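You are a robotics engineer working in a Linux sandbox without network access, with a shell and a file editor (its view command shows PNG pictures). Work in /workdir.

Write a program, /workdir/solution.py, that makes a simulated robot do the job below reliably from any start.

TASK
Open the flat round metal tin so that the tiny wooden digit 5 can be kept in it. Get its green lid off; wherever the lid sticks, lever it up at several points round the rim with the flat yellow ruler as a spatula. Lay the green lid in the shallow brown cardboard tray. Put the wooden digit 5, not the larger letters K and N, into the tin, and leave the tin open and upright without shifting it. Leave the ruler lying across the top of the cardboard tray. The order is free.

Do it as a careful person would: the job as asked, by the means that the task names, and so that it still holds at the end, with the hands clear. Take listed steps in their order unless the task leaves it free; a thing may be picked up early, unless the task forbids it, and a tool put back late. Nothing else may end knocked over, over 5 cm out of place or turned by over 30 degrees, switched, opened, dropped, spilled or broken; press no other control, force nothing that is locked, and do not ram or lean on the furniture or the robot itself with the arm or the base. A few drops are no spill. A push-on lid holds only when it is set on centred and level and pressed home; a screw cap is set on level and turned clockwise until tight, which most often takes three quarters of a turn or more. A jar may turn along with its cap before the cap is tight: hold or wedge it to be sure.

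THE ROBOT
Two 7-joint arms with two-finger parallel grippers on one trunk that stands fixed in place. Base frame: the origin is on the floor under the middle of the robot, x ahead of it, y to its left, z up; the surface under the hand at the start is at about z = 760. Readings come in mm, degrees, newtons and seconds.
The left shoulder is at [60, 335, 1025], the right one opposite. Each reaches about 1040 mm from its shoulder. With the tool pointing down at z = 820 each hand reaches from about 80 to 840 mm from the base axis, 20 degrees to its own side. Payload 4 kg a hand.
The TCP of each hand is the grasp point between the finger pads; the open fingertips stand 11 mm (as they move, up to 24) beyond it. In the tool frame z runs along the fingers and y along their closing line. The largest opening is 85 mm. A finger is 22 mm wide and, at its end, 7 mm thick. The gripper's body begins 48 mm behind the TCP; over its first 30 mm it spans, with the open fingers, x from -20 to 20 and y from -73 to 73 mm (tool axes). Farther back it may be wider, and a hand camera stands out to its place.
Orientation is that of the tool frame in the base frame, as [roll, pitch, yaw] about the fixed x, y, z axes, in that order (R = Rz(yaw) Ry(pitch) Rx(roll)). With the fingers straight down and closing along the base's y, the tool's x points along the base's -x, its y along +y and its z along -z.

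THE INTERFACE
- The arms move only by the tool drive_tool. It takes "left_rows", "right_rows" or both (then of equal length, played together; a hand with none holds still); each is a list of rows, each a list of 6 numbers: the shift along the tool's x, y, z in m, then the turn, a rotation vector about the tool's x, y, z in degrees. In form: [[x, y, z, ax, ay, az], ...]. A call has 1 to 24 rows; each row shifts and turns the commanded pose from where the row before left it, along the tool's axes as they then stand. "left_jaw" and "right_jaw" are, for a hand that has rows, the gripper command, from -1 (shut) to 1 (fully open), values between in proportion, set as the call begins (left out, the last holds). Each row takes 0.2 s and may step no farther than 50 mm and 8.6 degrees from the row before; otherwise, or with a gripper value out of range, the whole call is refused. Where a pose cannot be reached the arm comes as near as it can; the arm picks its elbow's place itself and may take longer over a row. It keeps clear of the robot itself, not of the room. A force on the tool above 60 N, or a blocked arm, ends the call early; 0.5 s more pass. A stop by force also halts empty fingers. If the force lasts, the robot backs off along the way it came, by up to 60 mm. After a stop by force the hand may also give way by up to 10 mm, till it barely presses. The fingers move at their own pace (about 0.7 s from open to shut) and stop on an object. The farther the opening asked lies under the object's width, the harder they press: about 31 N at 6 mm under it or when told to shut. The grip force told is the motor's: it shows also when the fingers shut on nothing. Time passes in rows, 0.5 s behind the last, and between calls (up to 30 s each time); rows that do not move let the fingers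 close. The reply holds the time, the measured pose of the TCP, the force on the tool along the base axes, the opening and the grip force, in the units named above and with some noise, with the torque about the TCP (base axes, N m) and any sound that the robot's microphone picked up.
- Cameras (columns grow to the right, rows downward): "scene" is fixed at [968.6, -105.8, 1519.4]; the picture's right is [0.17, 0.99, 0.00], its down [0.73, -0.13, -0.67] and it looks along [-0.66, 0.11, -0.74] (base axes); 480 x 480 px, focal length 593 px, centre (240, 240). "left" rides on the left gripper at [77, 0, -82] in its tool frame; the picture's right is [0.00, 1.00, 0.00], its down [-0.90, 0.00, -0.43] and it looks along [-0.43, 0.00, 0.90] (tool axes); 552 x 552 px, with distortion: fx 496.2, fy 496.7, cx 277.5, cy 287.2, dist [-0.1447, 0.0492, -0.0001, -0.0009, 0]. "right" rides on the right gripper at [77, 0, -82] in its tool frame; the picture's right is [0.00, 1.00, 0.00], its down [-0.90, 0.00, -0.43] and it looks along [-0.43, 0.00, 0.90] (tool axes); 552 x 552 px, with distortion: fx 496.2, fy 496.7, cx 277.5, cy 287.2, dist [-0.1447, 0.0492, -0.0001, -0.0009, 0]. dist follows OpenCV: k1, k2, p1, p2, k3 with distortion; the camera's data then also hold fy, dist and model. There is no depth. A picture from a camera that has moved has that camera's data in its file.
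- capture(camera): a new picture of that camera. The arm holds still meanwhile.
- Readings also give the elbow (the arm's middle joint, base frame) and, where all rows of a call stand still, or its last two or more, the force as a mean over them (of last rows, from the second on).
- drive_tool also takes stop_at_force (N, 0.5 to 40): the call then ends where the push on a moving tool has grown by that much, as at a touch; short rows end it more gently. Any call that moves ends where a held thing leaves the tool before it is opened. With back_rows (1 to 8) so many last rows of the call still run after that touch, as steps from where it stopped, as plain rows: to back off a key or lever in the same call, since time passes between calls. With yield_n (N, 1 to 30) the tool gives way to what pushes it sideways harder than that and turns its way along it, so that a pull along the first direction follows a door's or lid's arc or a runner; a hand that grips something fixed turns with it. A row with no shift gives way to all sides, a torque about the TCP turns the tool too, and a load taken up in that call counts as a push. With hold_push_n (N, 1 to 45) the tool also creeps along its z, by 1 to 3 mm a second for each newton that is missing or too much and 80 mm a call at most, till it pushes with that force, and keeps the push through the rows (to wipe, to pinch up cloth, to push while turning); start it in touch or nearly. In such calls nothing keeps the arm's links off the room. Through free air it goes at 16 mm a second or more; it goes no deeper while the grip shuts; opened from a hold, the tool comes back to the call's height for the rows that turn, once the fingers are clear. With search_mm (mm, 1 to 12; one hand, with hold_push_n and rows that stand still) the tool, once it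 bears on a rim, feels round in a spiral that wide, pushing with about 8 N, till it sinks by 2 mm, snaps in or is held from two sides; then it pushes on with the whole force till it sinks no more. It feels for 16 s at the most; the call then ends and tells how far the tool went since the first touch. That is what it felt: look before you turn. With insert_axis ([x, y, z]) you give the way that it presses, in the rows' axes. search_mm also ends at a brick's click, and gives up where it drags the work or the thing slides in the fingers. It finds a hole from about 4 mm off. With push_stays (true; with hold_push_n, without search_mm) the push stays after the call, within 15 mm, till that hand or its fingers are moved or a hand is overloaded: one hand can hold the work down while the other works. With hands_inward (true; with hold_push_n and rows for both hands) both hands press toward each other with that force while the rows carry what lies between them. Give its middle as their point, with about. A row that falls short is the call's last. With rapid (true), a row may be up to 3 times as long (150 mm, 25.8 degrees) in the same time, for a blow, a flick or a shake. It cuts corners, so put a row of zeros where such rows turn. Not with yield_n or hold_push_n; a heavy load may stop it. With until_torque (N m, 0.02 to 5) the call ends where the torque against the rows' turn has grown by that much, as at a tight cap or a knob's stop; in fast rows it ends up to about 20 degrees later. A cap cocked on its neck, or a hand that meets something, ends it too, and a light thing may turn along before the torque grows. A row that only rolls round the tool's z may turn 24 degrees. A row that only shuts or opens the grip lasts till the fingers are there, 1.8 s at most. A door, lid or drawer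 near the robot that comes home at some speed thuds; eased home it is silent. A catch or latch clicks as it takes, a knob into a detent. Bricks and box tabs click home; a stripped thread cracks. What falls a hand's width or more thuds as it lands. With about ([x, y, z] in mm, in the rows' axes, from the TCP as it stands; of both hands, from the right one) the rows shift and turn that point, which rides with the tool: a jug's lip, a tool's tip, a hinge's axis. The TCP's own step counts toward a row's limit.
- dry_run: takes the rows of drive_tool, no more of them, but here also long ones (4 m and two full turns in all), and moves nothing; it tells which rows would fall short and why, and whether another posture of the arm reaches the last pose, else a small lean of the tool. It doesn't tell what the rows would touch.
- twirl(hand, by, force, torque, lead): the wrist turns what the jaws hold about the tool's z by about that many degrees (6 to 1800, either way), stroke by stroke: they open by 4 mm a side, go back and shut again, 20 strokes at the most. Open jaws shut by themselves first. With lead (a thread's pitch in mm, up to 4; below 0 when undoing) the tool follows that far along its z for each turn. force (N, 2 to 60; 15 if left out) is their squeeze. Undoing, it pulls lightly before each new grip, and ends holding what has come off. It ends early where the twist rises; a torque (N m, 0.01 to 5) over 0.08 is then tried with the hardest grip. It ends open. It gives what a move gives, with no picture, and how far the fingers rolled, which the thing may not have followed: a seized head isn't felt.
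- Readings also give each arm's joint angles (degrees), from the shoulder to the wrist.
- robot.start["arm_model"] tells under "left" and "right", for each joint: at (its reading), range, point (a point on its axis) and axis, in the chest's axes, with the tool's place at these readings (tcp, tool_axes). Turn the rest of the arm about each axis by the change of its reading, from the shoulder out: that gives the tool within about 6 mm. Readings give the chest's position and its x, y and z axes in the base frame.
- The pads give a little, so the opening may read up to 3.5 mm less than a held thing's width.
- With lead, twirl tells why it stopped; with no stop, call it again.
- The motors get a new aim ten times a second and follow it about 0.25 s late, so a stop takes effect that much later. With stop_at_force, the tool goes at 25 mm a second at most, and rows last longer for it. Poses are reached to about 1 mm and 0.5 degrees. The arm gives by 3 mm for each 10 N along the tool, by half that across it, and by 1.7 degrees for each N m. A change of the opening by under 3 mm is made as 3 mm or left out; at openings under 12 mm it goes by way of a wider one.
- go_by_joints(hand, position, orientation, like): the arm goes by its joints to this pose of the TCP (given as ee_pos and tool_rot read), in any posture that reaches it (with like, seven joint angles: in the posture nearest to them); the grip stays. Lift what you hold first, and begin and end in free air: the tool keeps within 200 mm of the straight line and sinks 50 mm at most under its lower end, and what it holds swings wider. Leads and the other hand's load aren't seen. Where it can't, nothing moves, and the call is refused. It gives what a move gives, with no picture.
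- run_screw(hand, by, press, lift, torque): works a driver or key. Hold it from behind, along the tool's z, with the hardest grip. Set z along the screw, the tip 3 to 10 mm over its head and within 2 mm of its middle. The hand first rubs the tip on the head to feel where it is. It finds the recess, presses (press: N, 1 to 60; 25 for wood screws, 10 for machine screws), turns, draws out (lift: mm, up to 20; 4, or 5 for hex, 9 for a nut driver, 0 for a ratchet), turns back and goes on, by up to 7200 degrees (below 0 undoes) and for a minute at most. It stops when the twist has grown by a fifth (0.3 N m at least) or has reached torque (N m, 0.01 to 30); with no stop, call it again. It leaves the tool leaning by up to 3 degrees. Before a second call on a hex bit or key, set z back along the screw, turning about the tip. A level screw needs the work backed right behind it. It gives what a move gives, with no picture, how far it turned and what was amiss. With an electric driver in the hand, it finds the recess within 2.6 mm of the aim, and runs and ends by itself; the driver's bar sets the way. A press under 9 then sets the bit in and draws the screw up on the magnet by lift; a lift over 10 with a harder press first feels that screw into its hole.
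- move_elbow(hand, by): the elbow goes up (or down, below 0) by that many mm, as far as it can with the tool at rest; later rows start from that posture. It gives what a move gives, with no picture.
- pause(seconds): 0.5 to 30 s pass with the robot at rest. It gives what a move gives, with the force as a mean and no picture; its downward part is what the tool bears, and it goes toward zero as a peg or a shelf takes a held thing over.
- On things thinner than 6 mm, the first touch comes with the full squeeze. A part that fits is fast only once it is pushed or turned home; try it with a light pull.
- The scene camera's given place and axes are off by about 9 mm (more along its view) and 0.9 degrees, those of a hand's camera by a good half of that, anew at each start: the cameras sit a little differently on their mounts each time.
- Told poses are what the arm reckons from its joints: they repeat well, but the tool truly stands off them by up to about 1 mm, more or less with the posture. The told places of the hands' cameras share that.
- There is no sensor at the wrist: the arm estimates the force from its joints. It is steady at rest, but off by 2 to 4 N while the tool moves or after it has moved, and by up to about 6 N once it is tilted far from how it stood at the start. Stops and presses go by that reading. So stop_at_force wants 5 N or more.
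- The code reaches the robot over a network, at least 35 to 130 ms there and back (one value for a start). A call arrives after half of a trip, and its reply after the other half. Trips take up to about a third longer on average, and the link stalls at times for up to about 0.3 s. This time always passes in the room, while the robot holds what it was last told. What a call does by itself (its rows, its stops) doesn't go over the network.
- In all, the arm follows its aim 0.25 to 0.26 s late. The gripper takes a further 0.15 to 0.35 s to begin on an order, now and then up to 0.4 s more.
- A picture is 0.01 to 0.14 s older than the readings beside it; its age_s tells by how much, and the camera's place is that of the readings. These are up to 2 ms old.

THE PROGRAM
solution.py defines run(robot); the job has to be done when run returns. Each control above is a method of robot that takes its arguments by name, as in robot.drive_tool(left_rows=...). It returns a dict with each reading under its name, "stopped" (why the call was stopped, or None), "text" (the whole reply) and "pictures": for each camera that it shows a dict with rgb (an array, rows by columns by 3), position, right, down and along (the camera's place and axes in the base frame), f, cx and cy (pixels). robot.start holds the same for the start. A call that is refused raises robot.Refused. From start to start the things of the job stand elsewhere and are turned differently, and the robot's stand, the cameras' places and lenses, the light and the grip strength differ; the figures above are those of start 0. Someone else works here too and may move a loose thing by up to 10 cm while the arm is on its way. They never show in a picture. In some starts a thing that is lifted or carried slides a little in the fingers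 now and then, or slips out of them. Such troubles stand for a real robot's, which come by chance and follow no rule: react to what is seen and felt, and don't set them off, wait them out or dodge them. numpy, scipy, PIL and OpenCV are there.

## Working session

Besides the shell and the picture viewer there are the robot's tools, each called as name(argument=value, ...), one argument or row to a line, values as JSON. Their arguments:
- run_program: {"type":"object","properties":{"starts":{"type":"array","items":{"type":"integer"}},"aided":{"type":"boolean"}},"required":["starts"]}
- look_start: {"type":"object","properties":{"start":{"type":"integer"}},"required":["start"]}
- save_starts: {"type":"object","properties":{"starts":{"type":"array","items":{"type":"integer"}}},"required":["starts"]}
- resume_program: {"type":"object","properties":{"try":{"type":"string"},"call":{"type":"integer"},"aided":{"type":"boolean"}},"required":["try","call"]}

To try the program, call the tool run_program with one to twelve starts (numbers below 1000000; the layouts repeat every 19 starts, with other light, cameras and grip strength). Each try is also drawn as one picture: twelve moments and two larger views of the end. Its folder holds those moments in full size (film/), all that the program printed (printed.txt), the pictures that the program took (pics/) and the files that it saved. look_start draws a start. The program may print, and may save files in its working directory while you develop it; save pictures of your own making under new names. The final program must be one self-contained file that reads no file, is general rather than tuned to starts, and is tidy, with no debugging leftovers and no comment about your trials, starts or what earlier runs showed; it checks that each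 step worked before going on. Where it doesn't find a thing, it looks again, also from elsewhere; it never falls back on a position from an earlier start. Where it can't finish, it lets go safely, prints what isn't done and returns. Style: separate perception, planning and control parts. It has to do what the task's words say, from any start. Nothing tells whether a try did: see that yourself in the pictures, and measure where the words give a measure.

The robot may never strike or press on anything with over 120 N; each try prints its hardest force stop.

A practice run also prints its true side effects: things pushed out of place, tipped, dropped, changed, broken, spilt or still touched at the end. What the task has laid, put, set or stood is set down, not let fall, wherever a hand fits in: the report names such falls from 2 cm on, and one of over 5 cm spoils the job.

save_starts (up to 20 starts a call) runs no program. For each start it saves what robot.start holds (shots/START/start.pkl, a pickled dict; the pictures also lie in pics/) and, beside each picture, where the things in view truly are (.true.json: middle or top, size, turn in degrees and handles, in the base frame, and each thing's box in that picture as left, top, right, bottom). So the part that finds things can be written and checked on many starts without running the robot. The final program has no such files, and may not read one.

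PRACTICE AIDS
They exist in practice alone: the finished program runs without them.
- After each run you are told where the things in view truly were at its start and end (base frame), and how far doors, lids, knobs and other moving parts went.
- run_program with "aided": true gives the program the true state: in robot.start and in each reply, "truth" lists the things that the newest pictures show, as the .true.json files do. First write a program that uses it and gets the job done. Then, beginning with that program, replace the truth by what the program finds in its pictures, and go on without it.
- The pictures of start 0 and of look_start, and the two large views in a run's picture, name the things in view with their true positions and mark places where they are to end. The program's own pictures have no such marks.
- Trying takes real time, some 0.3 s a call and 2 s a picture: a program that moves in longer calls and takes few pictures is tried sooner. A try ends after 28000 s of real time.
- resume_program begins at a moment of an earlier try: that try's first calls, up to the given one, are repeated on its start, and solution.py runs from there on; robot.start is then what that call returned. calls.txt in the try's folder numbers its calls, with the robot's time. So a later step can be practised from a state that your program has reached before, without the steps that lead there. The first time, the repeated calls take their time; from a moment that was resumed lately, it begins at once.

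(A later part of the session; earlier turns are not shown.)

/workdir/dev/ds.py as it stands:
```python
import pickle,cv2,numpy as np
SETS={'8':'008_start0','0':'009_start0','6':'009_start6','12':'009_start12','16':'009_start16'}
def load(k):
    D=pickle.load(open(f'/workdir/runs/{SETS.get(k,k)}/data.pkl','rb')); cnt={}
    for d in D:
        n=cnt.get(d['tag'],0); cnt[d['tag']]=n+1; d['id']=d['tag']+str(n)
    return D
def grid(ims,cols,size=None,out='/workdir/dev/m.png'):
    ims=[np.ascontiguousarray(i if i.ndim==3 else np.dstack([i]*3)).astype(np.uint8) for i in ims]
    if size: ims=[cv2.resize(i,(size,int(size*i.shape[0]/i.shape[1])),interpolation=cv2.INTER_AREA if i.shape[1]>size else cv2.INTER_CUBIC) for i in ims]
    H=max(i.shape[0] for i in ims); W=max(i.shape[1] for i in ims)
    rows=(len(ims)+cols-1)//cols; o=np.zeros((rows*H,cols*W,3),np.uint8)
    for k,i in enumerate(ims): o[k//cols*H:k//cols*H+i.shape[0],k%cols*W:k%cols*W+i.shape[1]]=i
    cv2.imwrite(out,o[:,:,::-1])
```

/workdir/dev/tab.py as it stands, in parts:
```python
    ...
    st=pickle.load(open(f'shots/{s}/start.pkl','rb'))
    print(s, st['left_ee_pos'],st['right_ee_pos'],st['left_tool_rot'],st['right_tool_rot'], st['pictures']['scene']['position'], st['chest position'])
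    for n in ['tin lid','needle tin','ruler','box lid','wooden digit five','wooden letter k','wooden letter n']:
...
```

View /workdir/dev/m.png

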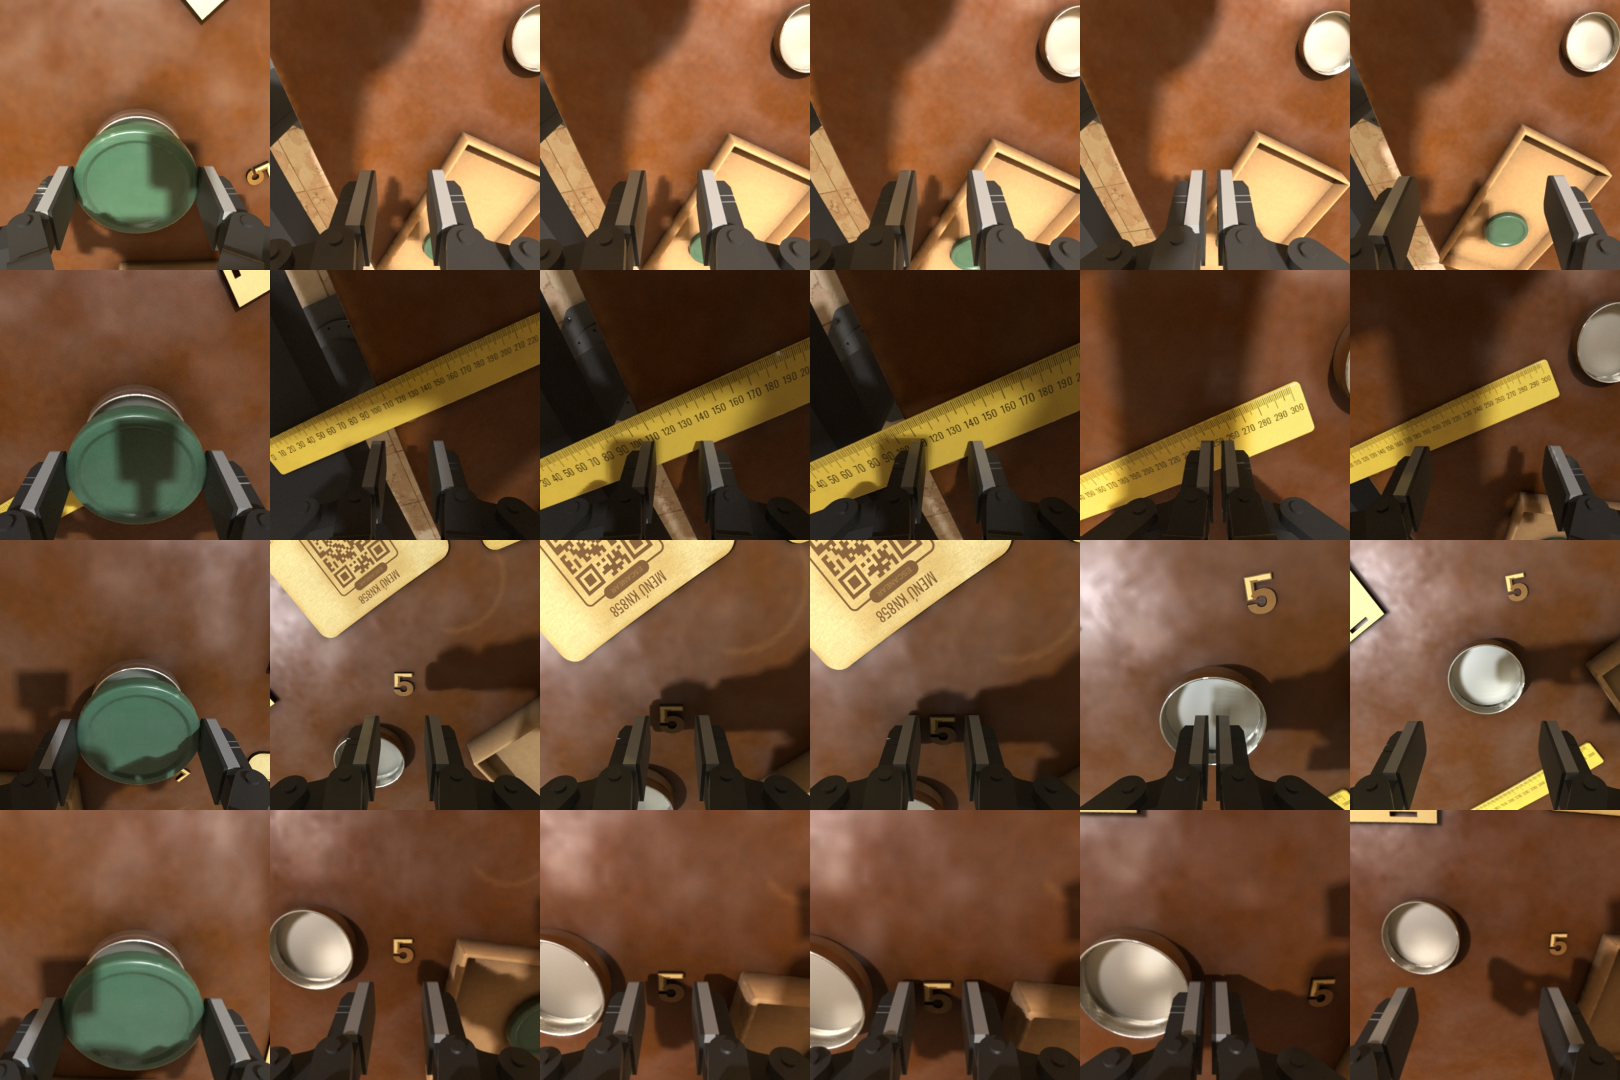

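```bash
mkdir -p /workdir/src && cd /workdir && cat > src/a_head.py <<'E'
"""Open the tin, lay its lid in the tray, put the digit 5 in the tin, lay the ruler across the tray.

Lengths are in mm, angles in degrees and places in the base frame, unless a name says otherwise.
"""
import math
from dataclasses import dataclass, replace
from functools import cached_property

import cv2
import numpy as np
from scipy.optimize import least_squares
from scipy.spatial.transform import Rotation

# ======================================================================================
# The things, the robot and plain geometry
# ======================================================================================

TABLE_Z = 760.0
LID_RADIUS, LID_HEIGHT = 33.0, 9.0
LID_SEAT_Z = TABLE_Z + 11.0          # lower edge of the lid while it sits on the tin
TIN_RADIUS, TIN_HEIGHT, TIN_FLOOR = 29.0, 15.0, 3.5
RULER_LENGTH, RULER_WIDTH, RULER_HEIGHT = 312.0, 34.0, 3.0
TRAY_LENGTH, TRAY_WIDTH, TRAY_HEIGHT, TRAY_FLOOR = 244.0, 134.0, 25.0, 4.0
DIGIT_WIDTH, DIGIT_LENGTH, DIGIT_HEIGHT = 14.0, 18.0, 3.0

FULL_OPENING = 85.0
FINGER_WIDTH = 22.0
SHOULDERS = {"left": np.array([60.0, 335.0]), "right": np.array([60.0, -335.0])}
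UP = np.array([0.0, 0.0, 1.0])


def fingertip(opening):
    """How far the fingertips stand beyond the TCP at an opening."""
    return float(np.interp(opening, [0, 18, 24, 34, 42, 55, 66, 72, 85],
                           [24.2, 24.4, 24.0, 23.3, 22.3, 19.9, 17.4, 15.5, 11.0]))


def turn(vector):
    """The matrix of a rotation vector."""
    return Rotation.from_rotvec(np.asarray(vector, float), degrees=True).as_matrix()


def heading(angle):
    return np.array([math.cos(math.radians(angle)), math.sin(math.radians(angle))])


def bearing(vector):
    return math.degrees(math.atan2(vector[1], vector[0]))


def nearest_turn(angle, to, period=360.0):
    """The angle plus whole periods, as near as can be to another."""
    return to + (angle - to + period / 2) % period - period / 2


def lifted(xy, z):
    """Points of the plane, given a height."""
    xy = np.asarray(xy, float)
    return np.concatenate([xy, np.broadcast_to(np.asarray(z, float)[..., None], xy.shape[:-1] + (1,))], -1)


def distance(a, b):
    return float(np.linalg.norm(np.asarray(a)[:2] - np.asarray(b)[:2]))


@dataclass(frozen=True)
class Place:
    """Where a thing lies: its middle, the direction of its length, the height of its underside."""
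    xy: np.ndarray
    yaw: float = 0.0
    z: float = TABLE_Z

    @property
    def axes(self):
        return np.array([heading(self.yaw), heading(self.yaw + 90)])

    def to_base(self, local):
        return self.xy + np.asarray(local, float) @ self.axes

    def to_local(self, xy):
        return (np.asarray(xy, float) - self.xy) @ self.axes.T
E
cat > src/b_perc.py <<'E'


# ======================================================================================
# Perception
# ======================================================================================

def ramp(values, low, high):
    return np.clip((values - low) / (high - low), 0.0, 1.0).astype(np.float32)


class Camera:
    """A hand camera: what has been learnt about its mount and its colours."""

    def __init__(self, picture, tcp, tool):
        axes = np.array([picture[key] for key in ("right", "down", "along")], float)
        self.tool_to_camera = axes @ tool
        self.offset = tool.T @ (np.array(picture["position"], float) - tcp)
        self.correction = np.zeros(6)    # shift and turn of the true camera, in its told axes
        self.table_tint = 0.38


class View:
    """One picture of a hand camera, with the geometry and the colour cues to measure in it."""

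    def __init__(self, picture, camera, opening):
        self.camera, self.opening = camera, opening
        self.rgb = cv2.GaussianBlur(np.asarray(picture["rgb"], np.float32), (0, 0), 0.7)
        self.told_origin = np.array(picture["position"], float)
        self.told_axes = np.array([picture[key] for key in ("right", "down", "along")], float)
        self.focal = np.array([picture["f"], picture.get("fy", picture["f"])], float)
        self.centre = np.array([picture["cx"], picture["cy"]], float)
        self.dist = np.array(picture.get("dist", np.zeros(5)), float)
        self.tool = self.told_axes.T @ camera.tool_to_camera
        self.tcp = self.told_origin - self.tool @ camera.offset

    # ---- geometry

    def frame(self, correction=None):
        """The camera's true place and axes."""
        correction = self.camera.correction if correction is None else correction
        return self.told_origin + correction[:3] @ self.told_axes, turn(correction[3:]) @ self.told_axes

    def project(self, points):
        origin, axes = self.frame()
        local = (points - origin) @ axes.T
        ray = local[..., :2] / np.maximum(local[..., 2:], 1e-3)
        x, y = ray[..., 0], ray[..., 1]
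        k1, k2, p1, p2, k3 = self.dist
        r2 = np.minimum(x * x + y * y, 1.2)
        gain = 1 + r2 * (k1 + r2 * (k2 + r2 * k3))
        bent = np.stack([x * (gain + 2 * p1 * y) + p2 * (r2 + 2 * x * x),
                         y * (gain + 2 * p2 * x) + p1 * (r2 + 2 * y * y)], -1)
        far = np.abs(ray).max(-1, keepdims=True) > 2.0
        return np.where(far, ray, bent) * self.focal + self.centre

    def sample(self, image, points):
        """The image at a 2-D array of points, and where these are in sight."""
        pixels = np.clip(self.project(points), -1e4, 1e4).astype(np.float32)
        values = cv2.remap(image, pixels, None, cv2.INTER_LINEAR, borderMode=cv2.BORDER_REPLICATE)
        return values, cv2.remap(self.clear, pixels, None, cv2.INTER_NEAREST) > 0

    @cached_property
    def clear(self):
        """The pixels that the hand's own fingers do not cover."""
        mask = np.zeros(self.rgb.shape[:2], np.uint8)
        mask[2:-2, 2:-2] = 1
        slack = 1.0 if self.camera.correction.any() else 7.0
        inner, tip = self.opening / 2 - slack, fingertip(self.opening)
        blocks = [(12 + slack, inner, inner + 10 + 2 * slack, tip - 38, tip + slack),
                  (16 + slack, inner + 4, inner + 30 + 2 * slack, -48, tip - 32 + slack)]
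        for side in (-1, 1):
            for half, y0, y1, z0, z1 in blocks:
                corners = np.array([[x, side * y, z] for x in (-half, half) for y in (y0, y1) for z in (z0, z1)])
                pixels = self.project(self.tcp + corners @ self.tool.T)
                cv2.fillConvexPoly(mask, cv2.convexHull(np.clip(pixels, -3000, 3000).astype(np.int32)), 0)
        return mask

    # ---- colour cues: 1 on the thing, 0 off it, alike in shadow and in sheen

    @cached_property
    def tint(self):
        """Hue from red (0) to yellow (1); where there is little colour it leans to the table's."""
        red, green, blue = np.moveaxis(self.rgb, -1, 0)
        return (green - blue + 8 * self.camera.table_tint) / (np.maximum(red - blue, 0) + 8)

    @cached_property
    def greenness(self):
        red, green = self.rgb[..., 0], self.rgb[..., 1]
        return (green - red) / (green + red + 20)

    @cached_property
    def green(self):
        return ramp(self.greenness, 0.04, 0.10)

    @cached_property
    def not_red(self):
        return ramp(self.greenness, -0.10, 0.08)

    @cached_property
    def yellow(self):
        return ramp(self.tint - self.camera.table_tint, 0.17, 0.33) * (1 - self.green)

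    @cached_property
    def tan(self):
        """Cardboard and wood."""
        return ramp(self.tint - self.camera.table_tint, 0.04, 0.14)


def learn_table_tint(views):
    """The table is the most common colour in the first wide views of a camera."""
    tints = []
    for view in views:
        red, green, blue = view.rgb[(view.clear > 0) & (view.rgb[..., 0] < 250)].T
        coloured = red - blue > 25
        tints.append((green - blue)[coloured] / (red - blue)[coloured])
    tints = np.concatenate(tints)
    return float(np.median(tints[tints < 0.5]))


class Prism:
    """An upright thing with a convex outline, as points with their outward normals."""

    def __init__(self, points, normals, height, round_=False):
        self.points, self.normals, self.height, self.round = points, normals, height, round_

    @classmethod
    def disc(cls, radius, height):
        normals = np.array([heading(angle) for angle in range(0, 360, 3)])
        return cls(radius * normals, normals, height, round_=True)

    @classmethod
    def box(cls, length, width, height, spacing):
        points, normals = [], []
        for normal, out, half in (((1, 0), length, width), ((-1, 0), length, width),
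                                  ((0, 1), width, length), ((0, -1), width, length)):
            normal = np.array(normal, float)
            for along in np.linspace(4 - half / 2, half / 2 - 4, max(14, int(half / spacing))):
                points.append(normal * out / 2 + normal[::-1] * along)
                normals.append(normal)
        return cls(np.array(points), np.array(normals), height)

    def silhouette(self, place, eye):
        """Points and normals of the outline against the background, seen from a point."""
        xy, normals = place.to_base(self.points), self.normals @ place.axes
        side_shows = ((eye[:2] - xy) * normals).sum(1) > 0
        return lifted(xy, np.where(side_shows, place.z, place.z + self.height)), lifted(normals, 0.0)


LID = Prism.disc(LID_RADIUS, LID_HEIGHT - 1.0)
RULER = Prism.box(RULER_LENGTH, RULER_WIDTH, RULER_HEIGHT, 3.0)
TRAY = Prism.box(TRAY_LENGTH, TRAY_WIDTH, TRAY_HEIGHT, 4.0)


def find_edges(view, cue, points, normals, reach):
    """Search along each normal for the step down in a cue: offsets, where found, where in sight."""
    half, window = 24, 7
    steps = np.arange(-half - window, half + window + 1) * reach / half
    values, seen = view.sample(cue, points[:, None] + steps[:, None] * normals[:, None])
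    sums = np.cumsum(np.pad(values, ((0, 0), (1, 0))), 1)
    means = (sums[:, window:] - sums[:, :-window]) / window
    drop = means[:, :-window - 1] - means[:, window + 1:]
    rows, best = np.arange(len(points)), drop[:, 1:-1].argmax(1) + 1
    before, peak, after = drop[rows, best - 1], drop[rows, best], drop[rows, best + 1]
    fine = np.clip((after - before) / np.maximum(2 * (2 * peak - before - after), 1e-6), -1, 1)
    in_sight = seen.all(1)
    return (best + fine - half) * reach / half, in_sight & (peak > 0.4), in_sight


@dataclass(frozen=True)
class Fit:
    place: Place
    agreeing: np.ndarray     # for each point of the outline: an edge was seen where it should be
    in_sight: np.ndarray

    def holds(self, share, of_outline):
        """Enough of the outline was in sight, and enough of that showed the edge."""
        return self.in_sight.mean() >= of_outline and self.agreeing.sum() >= share * self.in_sight.sum()


def fit_outline(views, cue, prism, guess, reaches, tolerance):
    """Slide and turn an outline onto the edges of a cue, searching over ever shorter reaches."""
    place = guess
    for reach in reaches:
        slopes, offsets, found, in_sight = [], [], [], []
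        for view in views:
            points, normals = prism.silhouette(place, view.frame()[0])
            offset, hit, seen = find_edges(view, getattr(view, cue), points, normals, reach)
            arm = points[:, :2] - place.xy
            swing = np.radians(arm[:, 0] * normals[:, 1] - arm[:, 1] * normals[:, 0])
            slopes.append(np.column_stack([normals[:, :2], swing]))
            offsets.append(offset)
            found.append(hit)
            in_sight.append(seen)
        slopes, offsets, found = np.array(slopes), np.array(offsets), np.array(found)
        step = np.zeros(3)
        for scale in (reach, reach / 2, reach / 4, reach / 8, reach / 8):
            weights = 1 / (1 + ((offsets - slopes @ step)[found] / scale) ** 2) ** 2
            weighted = slopes[found].T * weights
            step = np.linalg.solve(weighted @ slopes[found] + 0.05 * np.eye(3), weighted @ offsets[found])
        place = replace(place, xy=place.xy + step[:2], yaw=place.yaw + (0.0 if prism.round else step[2]))
    agreeing = found & (np.abs(offsets - slopes @ step) < tolerance)
    return Fit(place, agreeing.any(0), np.any(in_sight, 0))


def fit_lid(views, guess, reaches=(14, 8, 4, 3)):
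    return fit_outline(views, "not_red", LID, guess, reaches, 1.2)


def calibrate(views, lid):
    """Correct a camera's mount so that its views of the closed tin agree; the lid's place, or None."""
    camera = views[0].camera
    before = camera.correction
    for _ in range(3):
        sightings = []
        for view in views:
            fit = fit_lid([view], lid)
            if fit.holds(0.5, 0.7):
                origin, axes = view.frame()
                points, normals = LID.silhouette(fit.place, origin)
                offsets, found, _ = find_edges(view, view.not_red, points, normals, 3.0)
                edge = (points + offsets[:, None] * normals)[found]
                sightings.append((view, (edge - origin) @ axes.T, edge[:, 2]))
        if len(sightings) < len(views) - 1:
            break

        def misfits(unknown):
            errors = []
            for view, rays, heights in sightings:
                origin, axes = view.frame(unknown[:6])
                rays = rays @ axes
                xy = origin[:2] + rays[:, :2] * ((heights - origin[2]) / rays[:, 2])[:, None]
                errors.append(np.linalg.norm(xy - unknown[6:8], axis=1) - LID_RADIUS - unknown[8])
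            return errors

        def residuals(unknown):
            return np.concatenate(misfits(unknown) + [unknown[:3] / 20, unknown[3:6] / 2, unknown[8:]])

        solution = least_squares(residuals, np.r_[camera.correction, lid.xy, 0.0], loss="soft_l1", f_scale=0.3).x
        camera.correction, lid = solution[:6], replace(lid, xy=solution[6:8])
        #DEV
        calibrate.info = (solution.round(2), [round(float(np.median(np.abs(e))), 2) for e in misfits(solution)])
        #END
    else:
        if max(np.median(np.abs(errors)) for errors in misfits(solution)) < 0.8:
            return lid
    camera.correction = before
    return None
E
cat > dev/t0.py <<'E'
import sys; sys.path.insert(0,'/workdir/dev')
from ds import *
exec(open('/workdir/src/a_head.py').read()+open('/workdir/src/b_perc.py').read())
np.set_printoptions(precision=2,suppress=True,linewidth=170)
def prep(k,verbose=False):
    D=load(k); cams={}
    for d in D:
        if d['tag']=='start': cams[d['hand']]=Camera(d['pic'],*d['pose'])
    V=lambda d: View(d['pic'],cams[d['hand']],d['width'])
    for h in cams:
        cams[h].table_tint=learn_table_tint([V(d) for d in D if d['hand']==h and d['tag'] in('start','survey')])
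        c=np.array(D[0]['known']['tin lid']['centre'][:2])
        lid=calibrate([V(d) for d in D if d['hand']==h and d['tag']=='calib'],Place(c+[3,-3],0,LID_SEAT_Z))
        if verbose: print(k,h,round(cams[h].table_tint,3),lid and lid.xy-c,calibrate.info)
    for d in D: d['view']=V(d)
    return D
if __name__=='__main__':
    import time
    for k in ['0','6','12','16']:
        t=time.time(); D=prep(k,True)
        for d in D:
            if d['tag'] in('survey','lid','liddown','near','low','in','out','lidintray') and 'tin lid' in d['truth']:
                t_=d['truth']['tin lid']; c=np.array(t_['centre'][:2])
                f=fit_lid([d['view']],Place(c+[2,2],0,t_['foot_top_z'][0]))
                print('   ',d['id'],f.place.xy-c,'%.2f %.2f'%(f.in_sight.mean(),f.agreeing.sum()/max(1,f.in_sight.sum())),end=';')
        print(time.time()-t)
E
python3 dev/t0.py
```

```text
0 left 0.373 [ 0.95 -0.85] (array([  0.54,   1.26,  10.69,   0.42,  -0.59,  -0.42, 520.95,  49.15,  -1.09]), [0.21, 0.09, 0.08, 0.19, 0.17])
0 right 0.411 None (array([  0.54,   1.26,  10.69,   0.42,  -0.59,  -0.42, 520.95,  49.15,  -1.09]), [0.21, 0.09, 0.08, 0.19, 0.17])
    survey0 [ 0.98 -2.62] 0.55 0.77;    survey1 [2. 2.] 0.00 0.00;    survey2 [-0.48  0.41] 1.00 0.58;    survey3 [-3.16 -1.58] 0.38 0.00;    near0 [ 1.81 -0.05] 0.29 1.00;    low0 [2.09 0.14] 0.47 1.00;    in0 [ 1.62 -0.19] 0.54 0.94;    out0 [1.66 0.06] 0.32 1.00;    near1 [ 1.98 -1.46] 0.30 1.00;    low1 [ 1.79 -0.8 ] 0.46 0.93;    in1 [ 2.15 -0.99] 0.54 0.94;    out1 [ 1.19 -0.75] 0.33 1.00;    near2 [ 1.27 -2.02] 0.30 1.00;    low2 [ 1.43 -2.13] 0.47 1.00;    in2 [ 1.73 -2.05] 0.53 0.83;    out2 [ 1.29 -2.07] 0.32 1.00;    lid0 [0.76 2.46] 1.00 0.34;    lid1 [0.56 3.61] 1.00 0.31;    liddown0 [0.21 4.19] 0.68 0.28;    lidintray0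 [0.67 1.01] 1.00 0.34;0.8897745609283447
6 left 0.367 None (array([  0.54,   1.26,  10.69,   0.42,  -0.59,  -0.42, 520.95,  49.15,  -1.09]), [0.21, 0.09, 0.08, 0.19, 0.17])
6 right 0.399 [-0.42  0.18] (array([ -0.5 ,   0.15,   6.45,   0.15,  -0.18,  -0.19, 469.58, 100.18,  -1.01]), [0.2, 0.1, 0.14, 0.14, 0.14, 0.15])
    survey0 [0.73 3.39] 0.78 0.61;    survey1 [2. 2.] 0.00 0.00;    survey2 [1.77 5.64] 1.00 0.42;    survey3 [2. 2.] 0.00 0.00;    near0 [1.21 0.84] 0.41 0.88;    low0 [2.02 1.02] 0.54 0.62;    in0 [2.56 1.23] 0.60 0.56;    out0 [1.75 0.92] 0.42 0.80;    near1 [1.78 1.3 ] 0.49 0.69;    low1 [1.97 0.77] 0.54 0.62;    in1 [2.05 0.67] 0.61 0.56;    out1 [1.33 1.27] 0.42 0.80;    near2 [0.8  1.56] 0.42 0.84;    low2 [1.29 0.71] 0.55 0.59;    in2 [2.73 0.93] 0.62 0.53;    out2 [1.4  1.41] 0.42 0.78;    lid0 [-0.04  1.18] 1.00 0.58;    lid1 [0.65 0.6 ] 1.00 0.48;    liddown0 [-1.49  0.66] 0.96 0.61;    lidintray0 [-0.36  1.17] 1.00 0.54;0.9362688064575195
12 left 0.385 [-0.4   0.78] (array([  1.87,  -1.53,  -1.58,  -0.32,  -0.05,  -0.1 , 569.6 , 100.78,  -0.97]), [0.3, 0.09, 0.18, 0.17, 0.21])
12 right 0.408 None (array([  1.87,  -1.53,  -1.58,  -0.32,  -0.05,  -0.1 , 569.6 , 100.78,  -0.97]), [0.3, 0.09, 0.18, 0.17, 0.21])
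    survey0 [0.59 0.28] 0.67 0.65;    survey1 [2. 2.] 0.00 0.00;    survey2 [-2.14  1.62] 1.00 0.61;    survey3 [2. 2.] 0.00 0.00;    near0 [0.79 1.27] 0.42 1.00;    low0 [0.87 1.2 ] 0.57 0.94;    in0 [0.79 1.44] 0.63 0.83;    out0 [0.91 1.24] 0.43 1.00;    near1 [1.03 0.33] 0.42 1.00;    low1 [1.09 0.13] 0.56 0.97;    in1 [0.86 0.2 ] 0.62 0.88;    out1 [0.89 0.27] 0.42 1.00;    near2 [ 0.14 -0.62] 0.42 1.00;    low2 [ 0.08 -1.03] 0.56 0.96;    in2 [ 0.49 -0.45] 0.62 0.72;    out2 [ 0.35 -0.71] 0.43 1.00;    lid0 [0.34 0.68] 1.00 0.41;    lid1 [ 3.28 -2.61] 1.00 0.38;    liddown0 [4.69 0.14] 0.69 0.39;    lidintray0 [-0.18 -0.18] 1.00 0.42;0.6702144145965576
16 left 0.35 None (array([  2.63,   1.29,   7.1 ,  -0.14,  -0.44,  -0.  , 468.82,  49.96,  -1.2 ]), [0.24, 0.12, 0.11, 0.11, 0.16, 0.33])
16 right 0.402 [0.74 0.33] (array([  1.96,  -2.72,   8.85,  -0.07,   0.36,  -0.03, 470.74,  50.33,  -1.07]), [0.21, 0.11, 0.15, 0.19, 0.15, 0.22])
    survey0 [2. 2.] 0.26 0.00;    survey1 [2. 2.] 0.00 0.00;    survey2 [-3.57 -8.25] 1.00 0.80;    survey3 [2. 2.] 0.10 0.00;    near0 [2.11 4.94] 0.36 1.00;    low0 [1.31 4.5 ] 0.52 1.00;    in0 [0.76 4.68] 0.59 0.93;    out0 [2.12 4.85] 0.38 1.00;    near1 [4.65 0.8 ] 0.36 1.00;    low1 [3.75 1.28] 0.53 1.00;    in1 [3.75 1.5 ] 0.59 0.97;    out1 [4.64 0.62] 0.36 1.00;    near2 [ 3.07 -4.43] 0.33 0.95;    low2 [ 3.14 -3.15] 0.52 0.98;    in2 [ 2.68 -2.94] 0.58 0.94;    out2 [ 3.34 -3.98] 0.35 1.00;    lid0 [0.32 1.63] 1.00 0.56;    lid1 [-0.26  0.75] 1.00 0.54;    liddown0 [ 1.92 -0.57] 0.94 0.44;    lidintray0 [0.76 0.93] 1.00 0.55;0.5770299434661865
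```

```bash
cd /workdir; sed -i 's/def fit_lid(views, guess, reaches=(14, 8, 4, 3)):/def fit_lid(views, guess, reaches=(14, 8, 4, 3), tolerance=1.2):/; s/return fit_outline(views, "not_red", LID, guess, reaches, 1.2)/return fit_outline(views, "not_red", LID, guess, reaches, tolerance)/; s/fit = fit_lid(\[view\], lid)$/fit = fit_lid([view], lid, tolerance=3.0)/' src/b_perc.py
cat > dev/t1.py <<'E'
exec(open('/workdir/dev/t0.py').read().split("if __name__")[0])
ims=[]
for k,ids in (('6',['calib3','calib11','low1','lid1']),('12',['calib1','calib9','low0','liddown0'])):
    D=prep(k,True)
    for d in D:
        if d['id'] in ids:
            v=d['view']; c=np.array(d['known']['tin lid']['centre'][:2],float)
            f=fit_lid([v],Place(c,0,LID_SEAT_Z),tolerance=3)
            px=v.project(LID.silhouette(f.place,v.frame()[0])[0])
            lo=np.maximum(px.min(0)-15,0).astype(int); s=int(np.ptp(px[:,0]))+30
            im=d['pic']['rgb'][lo[1]:lo[1]+s,lo[0]:lo[0]+s]; g=400/s
            im=(255*(im/255.)**0.7).astype(np.uint8)
            im=cv2.resize(im,None,fx=g,fy=g,interpolation=cv2.INTER_CUBIC)
            for p in px: cv2.circle(im,tuple(((p-lo+0.5)*g-0.5).round().astype(int)),1,(255,0,255),-1)
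            ims.append(im)
grid(ims,4)
E
python3 dev/t1.py
```

```text
6 left 0.367 [1.53 1.86] (array([ -0.6 ,   0.17,  -5.06,   0.05,   0.07,  -0.17, 471.53, 101.86,  -1.16]), [0.2, 0.14, 0.15, 0.14, 0.28, 0.29])
6 right 0.399 [-0.42  0.18] (array([ -0.5 ,   0.15,   6.45,   0.15,  -0.18,  -0.19, 469.58, 100.18,  -1.01]), [0.2, 0.1, 0.14, 0.14, 0.14, 0.15])
12 left 0.385 [-0.35  0.76] (array([  2.01,  -1.37,  -1.51,  -0.36,  -0.01,  -0.12, 569.65, 100.76,  -1.01]), [0.32, 0.08, 0.2, 0.21, 0.2, 0.21])
12 right 0.408 [-0.02 -0.53] (array([ -1.77,  -0.14,  -5.28,  -0.3 ,  -0.29,  -0.11, 569.98,  99.47,  -1.01]), [0.22, 0.04, 0.11, 0.15, 0.08, 0.14])
```

View /workdir/dev/m.png

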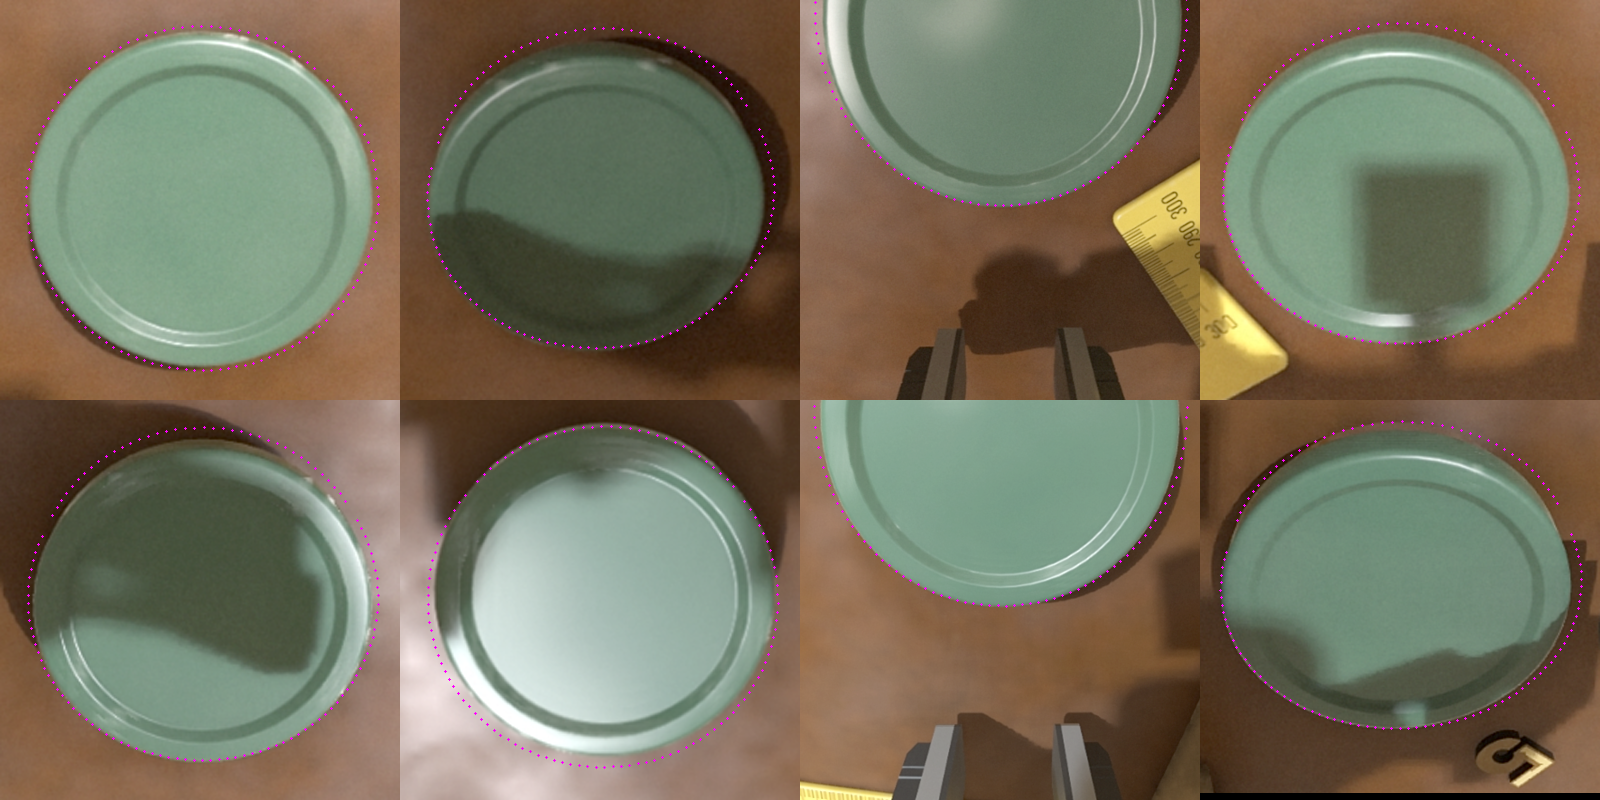

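```bash
cd /workdir; python3 - <<'E'
s=open('src/b_perc.py').read()
s=s.replace('''    def __init__(self, picture, camera, opening):
        self.camera, self.opening = camera, opening
''','''    def __init__(self, picture, camera, tcp, opening):
        self.camera, self.tcp, self.opening = camera, tcp, opening
''')
s=s.replace('''        self.told_origin = np.array(picture["position"], float)
''','')
s=s.replace('''        self.tcp = self.told_origin - self.tool @ camera.offset
''','''        self.told_origin = tcp + self.tool @ camera.offset
''')
s=s.replace('''    def __init__(self, points, normals, height, round_=False):
        self.points, self.normals, self.height, self.round = points, normals, height, round_

    @classmethod
    def disc(cls, radius, height):
        normals = np.array([heading(angle) for angle in range(0, 360, 3)])
        return cls(radius * normals, normals, height, round_=True)
''','''    def __init__(self, points, normals, bottom, top, radius=None):
        self.points, self.normals, self.bottom, self.top, self.radius = points, normals, bottom, top, radius

    @classmethod
    def disc(cls, radius, bottom, top):
        normals = np.array([heading(angle) for angle in range(0, 360, 3)])
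        return cls(radius * normals, normals, bottom, top, radius)
''')
s=s.replace("return cls(np.array(points), np.array(normals), height)","return cls(np.array(points), np.array(normals), 0.0, height)")
s=s.replace("np.where(side_shows, place.z, place.z + self.height)","place.z + np.where(side_shows, self.bottom, self.top)")
s=s.replace("LID = Prism.disc(LID_RADIUS, LID_HEIGHT - 1.0)","LID = Prism.disc(32.0, 1.5, 7.5)     # the green part, above the bare bead of its edge")
s=s.replace("0.0 if prism.round else","0.0 if prism.radius else").replace("- LID_RADIUS - unknown[8]","- LID.radius - unknown[8]")
open('src/b_perc.py','w').write(s)
s=open('dev/t0.py').read()
s=s.replace("View(d['pic'],cams[d['hand']],d['width'])","View(d['pic'],cams[d['hand']],d['pose'][0],d['width'])")
open('dev/t0.py','w').write(s)
E
cat > dev/t1.py <<'E'
exec(open('/workdir/dev/t0.py').read().split("if __name__")[0])
for bot,top in ((0,7.5),(1.5,7.5),(2.5,7.5),(3.5,7.5),(5,7.5)):
    LID=Prism.disc(32.0,bot,top); m=[];r=[];dz=[];wd=[]
    for k in ['0','6','12','16']:
        D=load(k); cams={}
        for d in D:
            if d['tag']=='start': cams[d['hand']]=Camera(d['pic'],*d['pose'])
        V=lambda d: View(d['pic'],cams[d['hand']],d['pose'][0],d['width'])
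        for h in cams:
            c=np.array(D[0]['known']['tin lid']['centre'][:2])
            lid=calibrate([V(d) for d in D if d['hand']==h and d['tag']=='calib'],Place(c+[3,-3],0,LID_SEAT_Z))
            m.append(np.mean(calibrate.info[1])); r.append(calibrate.info[0][8]); dz.append(calibrate.info[0][2])
            if bot==1.5: print(k,h,lid.xy-c,calibrate.info)
    print(bot,top,'mis %.3f'%np.mean(m),'r',np.array(r),'dz',np.array(dz))
E
python3 dev/t1.py
```

```text
0 7.5 mis 0.169 r [-0.15 -0.03 -0.2   0.09 -0.    0.14 -0.18  0.02] dz [10.84 -6.33 -4.83  6.62 -0.82 -5.87  8.    8.43]
0 left [ 0.49 -0.17] (array([  1.09,   0.84,  10.73,   0.39,  -0.6 ,  -0.29, 520.49,  49.83,  -0.07]), [0.13, 0.09, 0.08, 0.07, 0.12, 0.22])
0 right [-0.33  0.22] (array([ -0.37,   6.18,  -6.67,  -0.2 ,   0.12,  -0.1 , 519.67,  50.22,   0.08]), [0.1, 0.16, 0.12, 0.26, 0.15, 0.13])
6 left [0.59 1.52] (array([ -1.14,  -1.02,  -5.02,   0.17,   0.05,  -0.17, 470.59, 101.52,  -0.1 ]), [0.24, 0.08, 0.13, 0.15, 0.24, 0.23])
6 right [0.05 0.01] (array([ -0.12,   0.09,   6.3 ,   0.34,  -0.04,  -0.37, 470.05, 100.01,   0.21]), [0.14, 0.08, 0.17, 0.09, 0.14, 0.27])
12 left [-0.28 -0.11] (array([  1.44,  -1.53,  -0.94,  -0.31,   0.07,  -0.31, 569.72,  99.89,   0.07]), [0.12, 0.13, 0.14, 0.11, 0.14, 0.31])
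12 right [0.13 0.13] (array([ -1.26,  -0.58,  -6.29,  -0.27,  -0.27,  -0.17, 570.13, 100.13,   0.28]), [0.28, 0.06, 0.19, 0.05, 0.11, 0.22])
16 left [-0.35 -0.1 ] (array([  2.45,   2.39,   7.87,  -0.3 ,  -0.43,   0.02, 469.65,  49.9 ,  -0.13]), [0.14, 0.1, 0.14, 0.1, 0.15, 0.49])
16 right [0.17 0.39] (array([  2.34,  -3.03,   8.07,  -0.07,   0.37,  -0.03, 470.17,  50.39,   0.16]), [0.2, 0.12, 0.17, 0.11, 0.13, 0.18])
1.5 7.5 mis 0.156 r [-0.07  0.08 -0.1   0.21  0.07  0.28 -0.13  0.16] dz [10.73 -6.67 -5.02  6.3  -0.94 -6.29  7.87  8.07]
2.5 7.5 mis 0.157 r [-0.02  0.15 -0.06  0.28  0.12  0.36 -0.08  0.23] dz [10.64 -6.85 -5.08  6.14 -1.06 -6.49  7.76  7.88]
3.5 7.5 mis 0.156 r [ 0.02  0.21 -0.01  0.33  0.17  0.41 -0.03  0.3 ] dz [10.57 -6.99 -5.18  6.02 -1.13 -6.62  7.64  7.72]
5 7.5 mis 0.154 r [0.09 0.29 0.08 0.41 0.24 0.47 0.05 0.39] dz [10.46 -7.18 -5.37  5.85 -1.27 -6.71  7.45  7.52]
```

```bash
cd /workdir; cat > dev/t1.py <<'E'
exec(open('/workdir/dev/t0.py').read().split("if __name__")[0])
ims=[];tin=[]
for k in ['6','12','16','0']:
    D=prep(k)
    for d in D:
        v=d['view']
        t=d['truth'].get('wooden digit five')
        if t and ((k in('12','16') and d['id'] in('digit1','digit3','digitovertin0')) or (k=='0' and d['id'] in('survey2','survey3','calib3')) or (k=='6' and d['id'] in('survey0',))) and len(ims)<16:
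            P=Place(np.array(t['centre'][:2]),t['yaw'])
            g=(np.arange(200)-99.5)*0.15; L=np.stack(np.meshgrid(g,-g),-1)
            pts=lifted(P.to_base(L),763.)
            im,seen=v.sample(v.rgb,pts); im=255*(np.clip(im/im.max(),0,1))**0.8
            ti,_=v.sample(v.tint,pts); ti=np.clip((ti-v.camera.table_tint)*500+60,0,255)
            for a in (im,ti):
                a[::33,::2]=128; a[::2,::33]=128
            ims+=[im,ti]
        t=d['truth'].get('needle tin')
        if t and d['id'] in('lidup240','tin0','digit0','digit1','digitovertin0','digitintin0','digitintin1'):
            P=Place(np.array(t['centre'][:2]),0)
            g=(np.arange(200)-99.5)*0.42; L=np.stack(np.meshgrid(g,-g),-1)
            im,seen=v.sample(v.rgb,lifted(P.to_base(L),775.)); im[~seen]*=0.5
            for a in range(0,360,10):
                p=(heading(a)*29/0.42+99.5).round().astype(int); im[p[1],p[0]]=(255,0,255)
            if seen.mean()>0.5: tin.append(im)
grid(ims+tin[:24],8)
E
python3 dev/t1.py
```

```text
(no output)
```

View /workdir/dev/m.png

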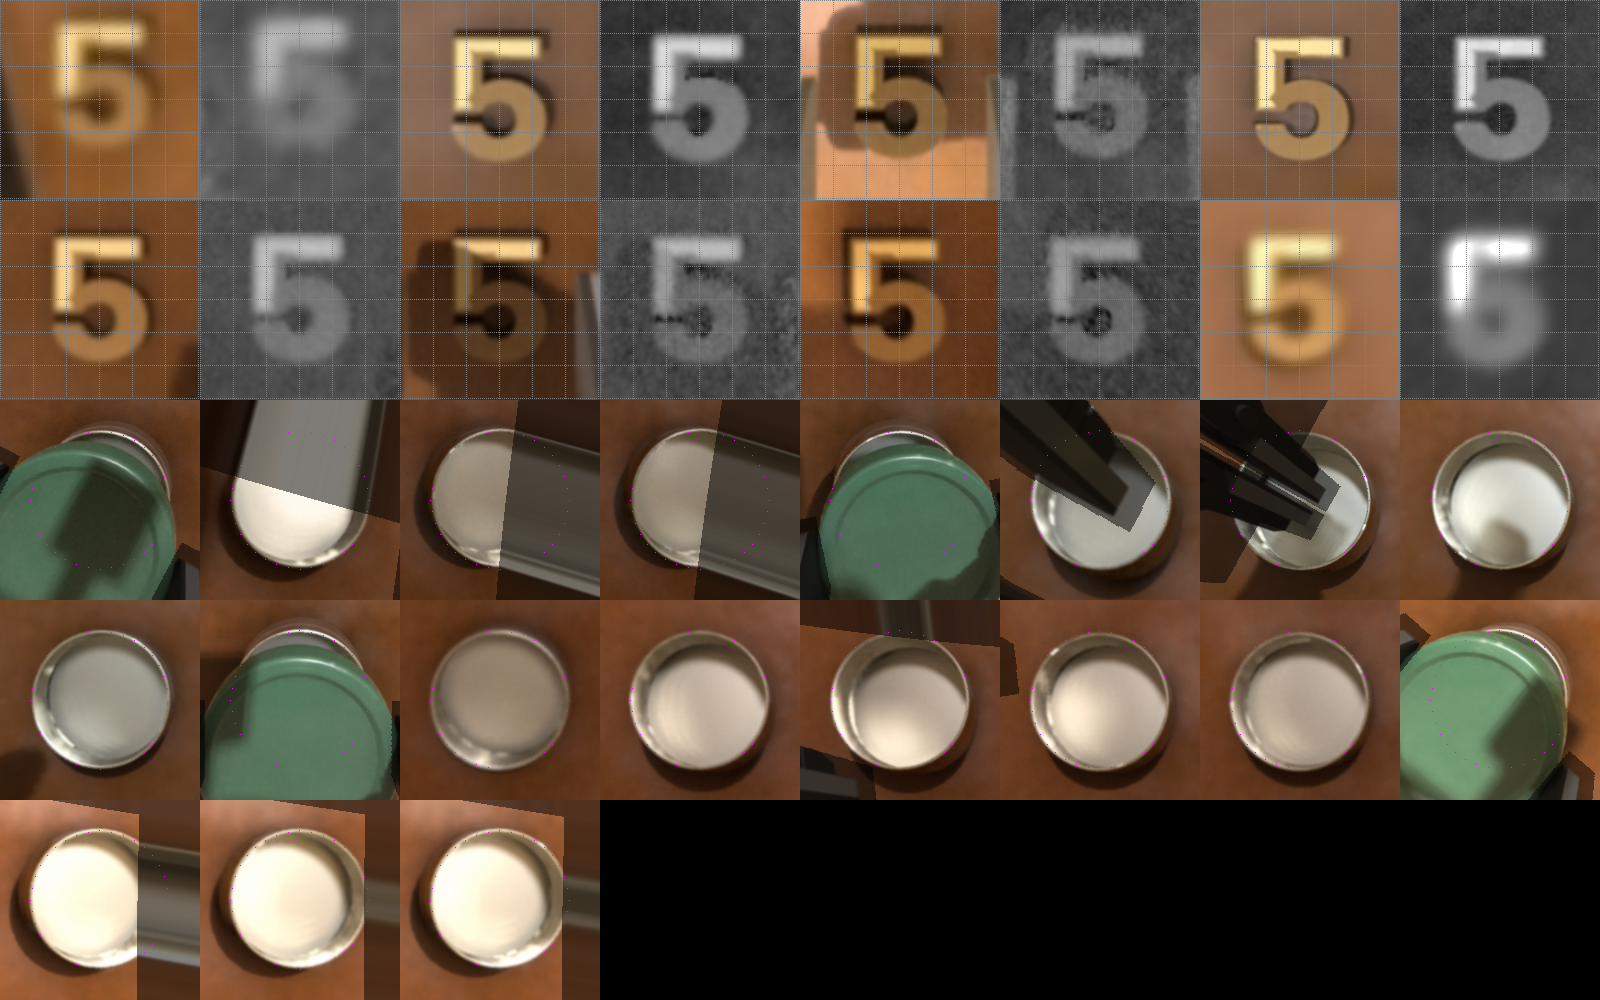

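```bash
cd /workdir; cat > dev/lay.py <<'E'
import json,numpy as np
def layout(s):
    th={};al=[]
    for c in ['left','right','scene']:
        for t in json.load(open(f'/workdir/shots/{s}/pics/000_{c}.true.json'))['things']:
            if 'centre' in t and not any(a['name']==t['name'] and a['centre']==t['centre'] for a in al): al.append(t)
    return al
E
python3 - <<'E'
import sys; sys.path.insert(0,'dev')
from lay import *
import cv2
ims=[]
for s in range(19):
    al=layout(s); im=np.full((330,400,3),255,np.uint8)
    P=lambda x,y:(int((520-y)*0.4),int((900-x)*0.4))
    tin=[t for t in al if t['name']=='tin lid']
    for t in al:
        c=np.array(t['centre'][:2]); a=np.radians(t['yaw']); u=np.array([np.cos(a),np.sin(a)]); v=np.array([-u[1],u[0]])
        col={'ruler':(0,200,230),'box lid':(40,90,160),'wooden digit five':(0,0,255),'tin lid':(0,150,0),'napkin holder':(200,0,0)}.get(t['name'],(150,150,150))
        if t['name']=='needle tin': continue
        if t['name']=='tin lid': cv2.circle(im,P(*c),13,col,-1); continue
        pts=np.array([P(*(c+i*u*t['size'][0]/2+j*v*t['size'][1]/2)) for i,j in((1,1),(1,-1),(-1,-1),(-1,1))])
        cv2.fillPoly(im,[pts],col)
    if tin: x=tin[0]['centre'][0]-260; cv2.line(im,P(x,520),P(x,-480),(0,0,0))
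    for y in (335,-335): cv2.circle(im,P(60,y),int(700*.4),(220,200,220))
    cv2.putText(im,str(s),(5,20),0,0.7,(0,0,0),2); cv2.rectangle(im,(0,0),(399,329),(0,0,0))
    ims.append(im[:,:,::-1])
from ds import grid
grid(ims,5,330)
E
```

```text
(no output)
```

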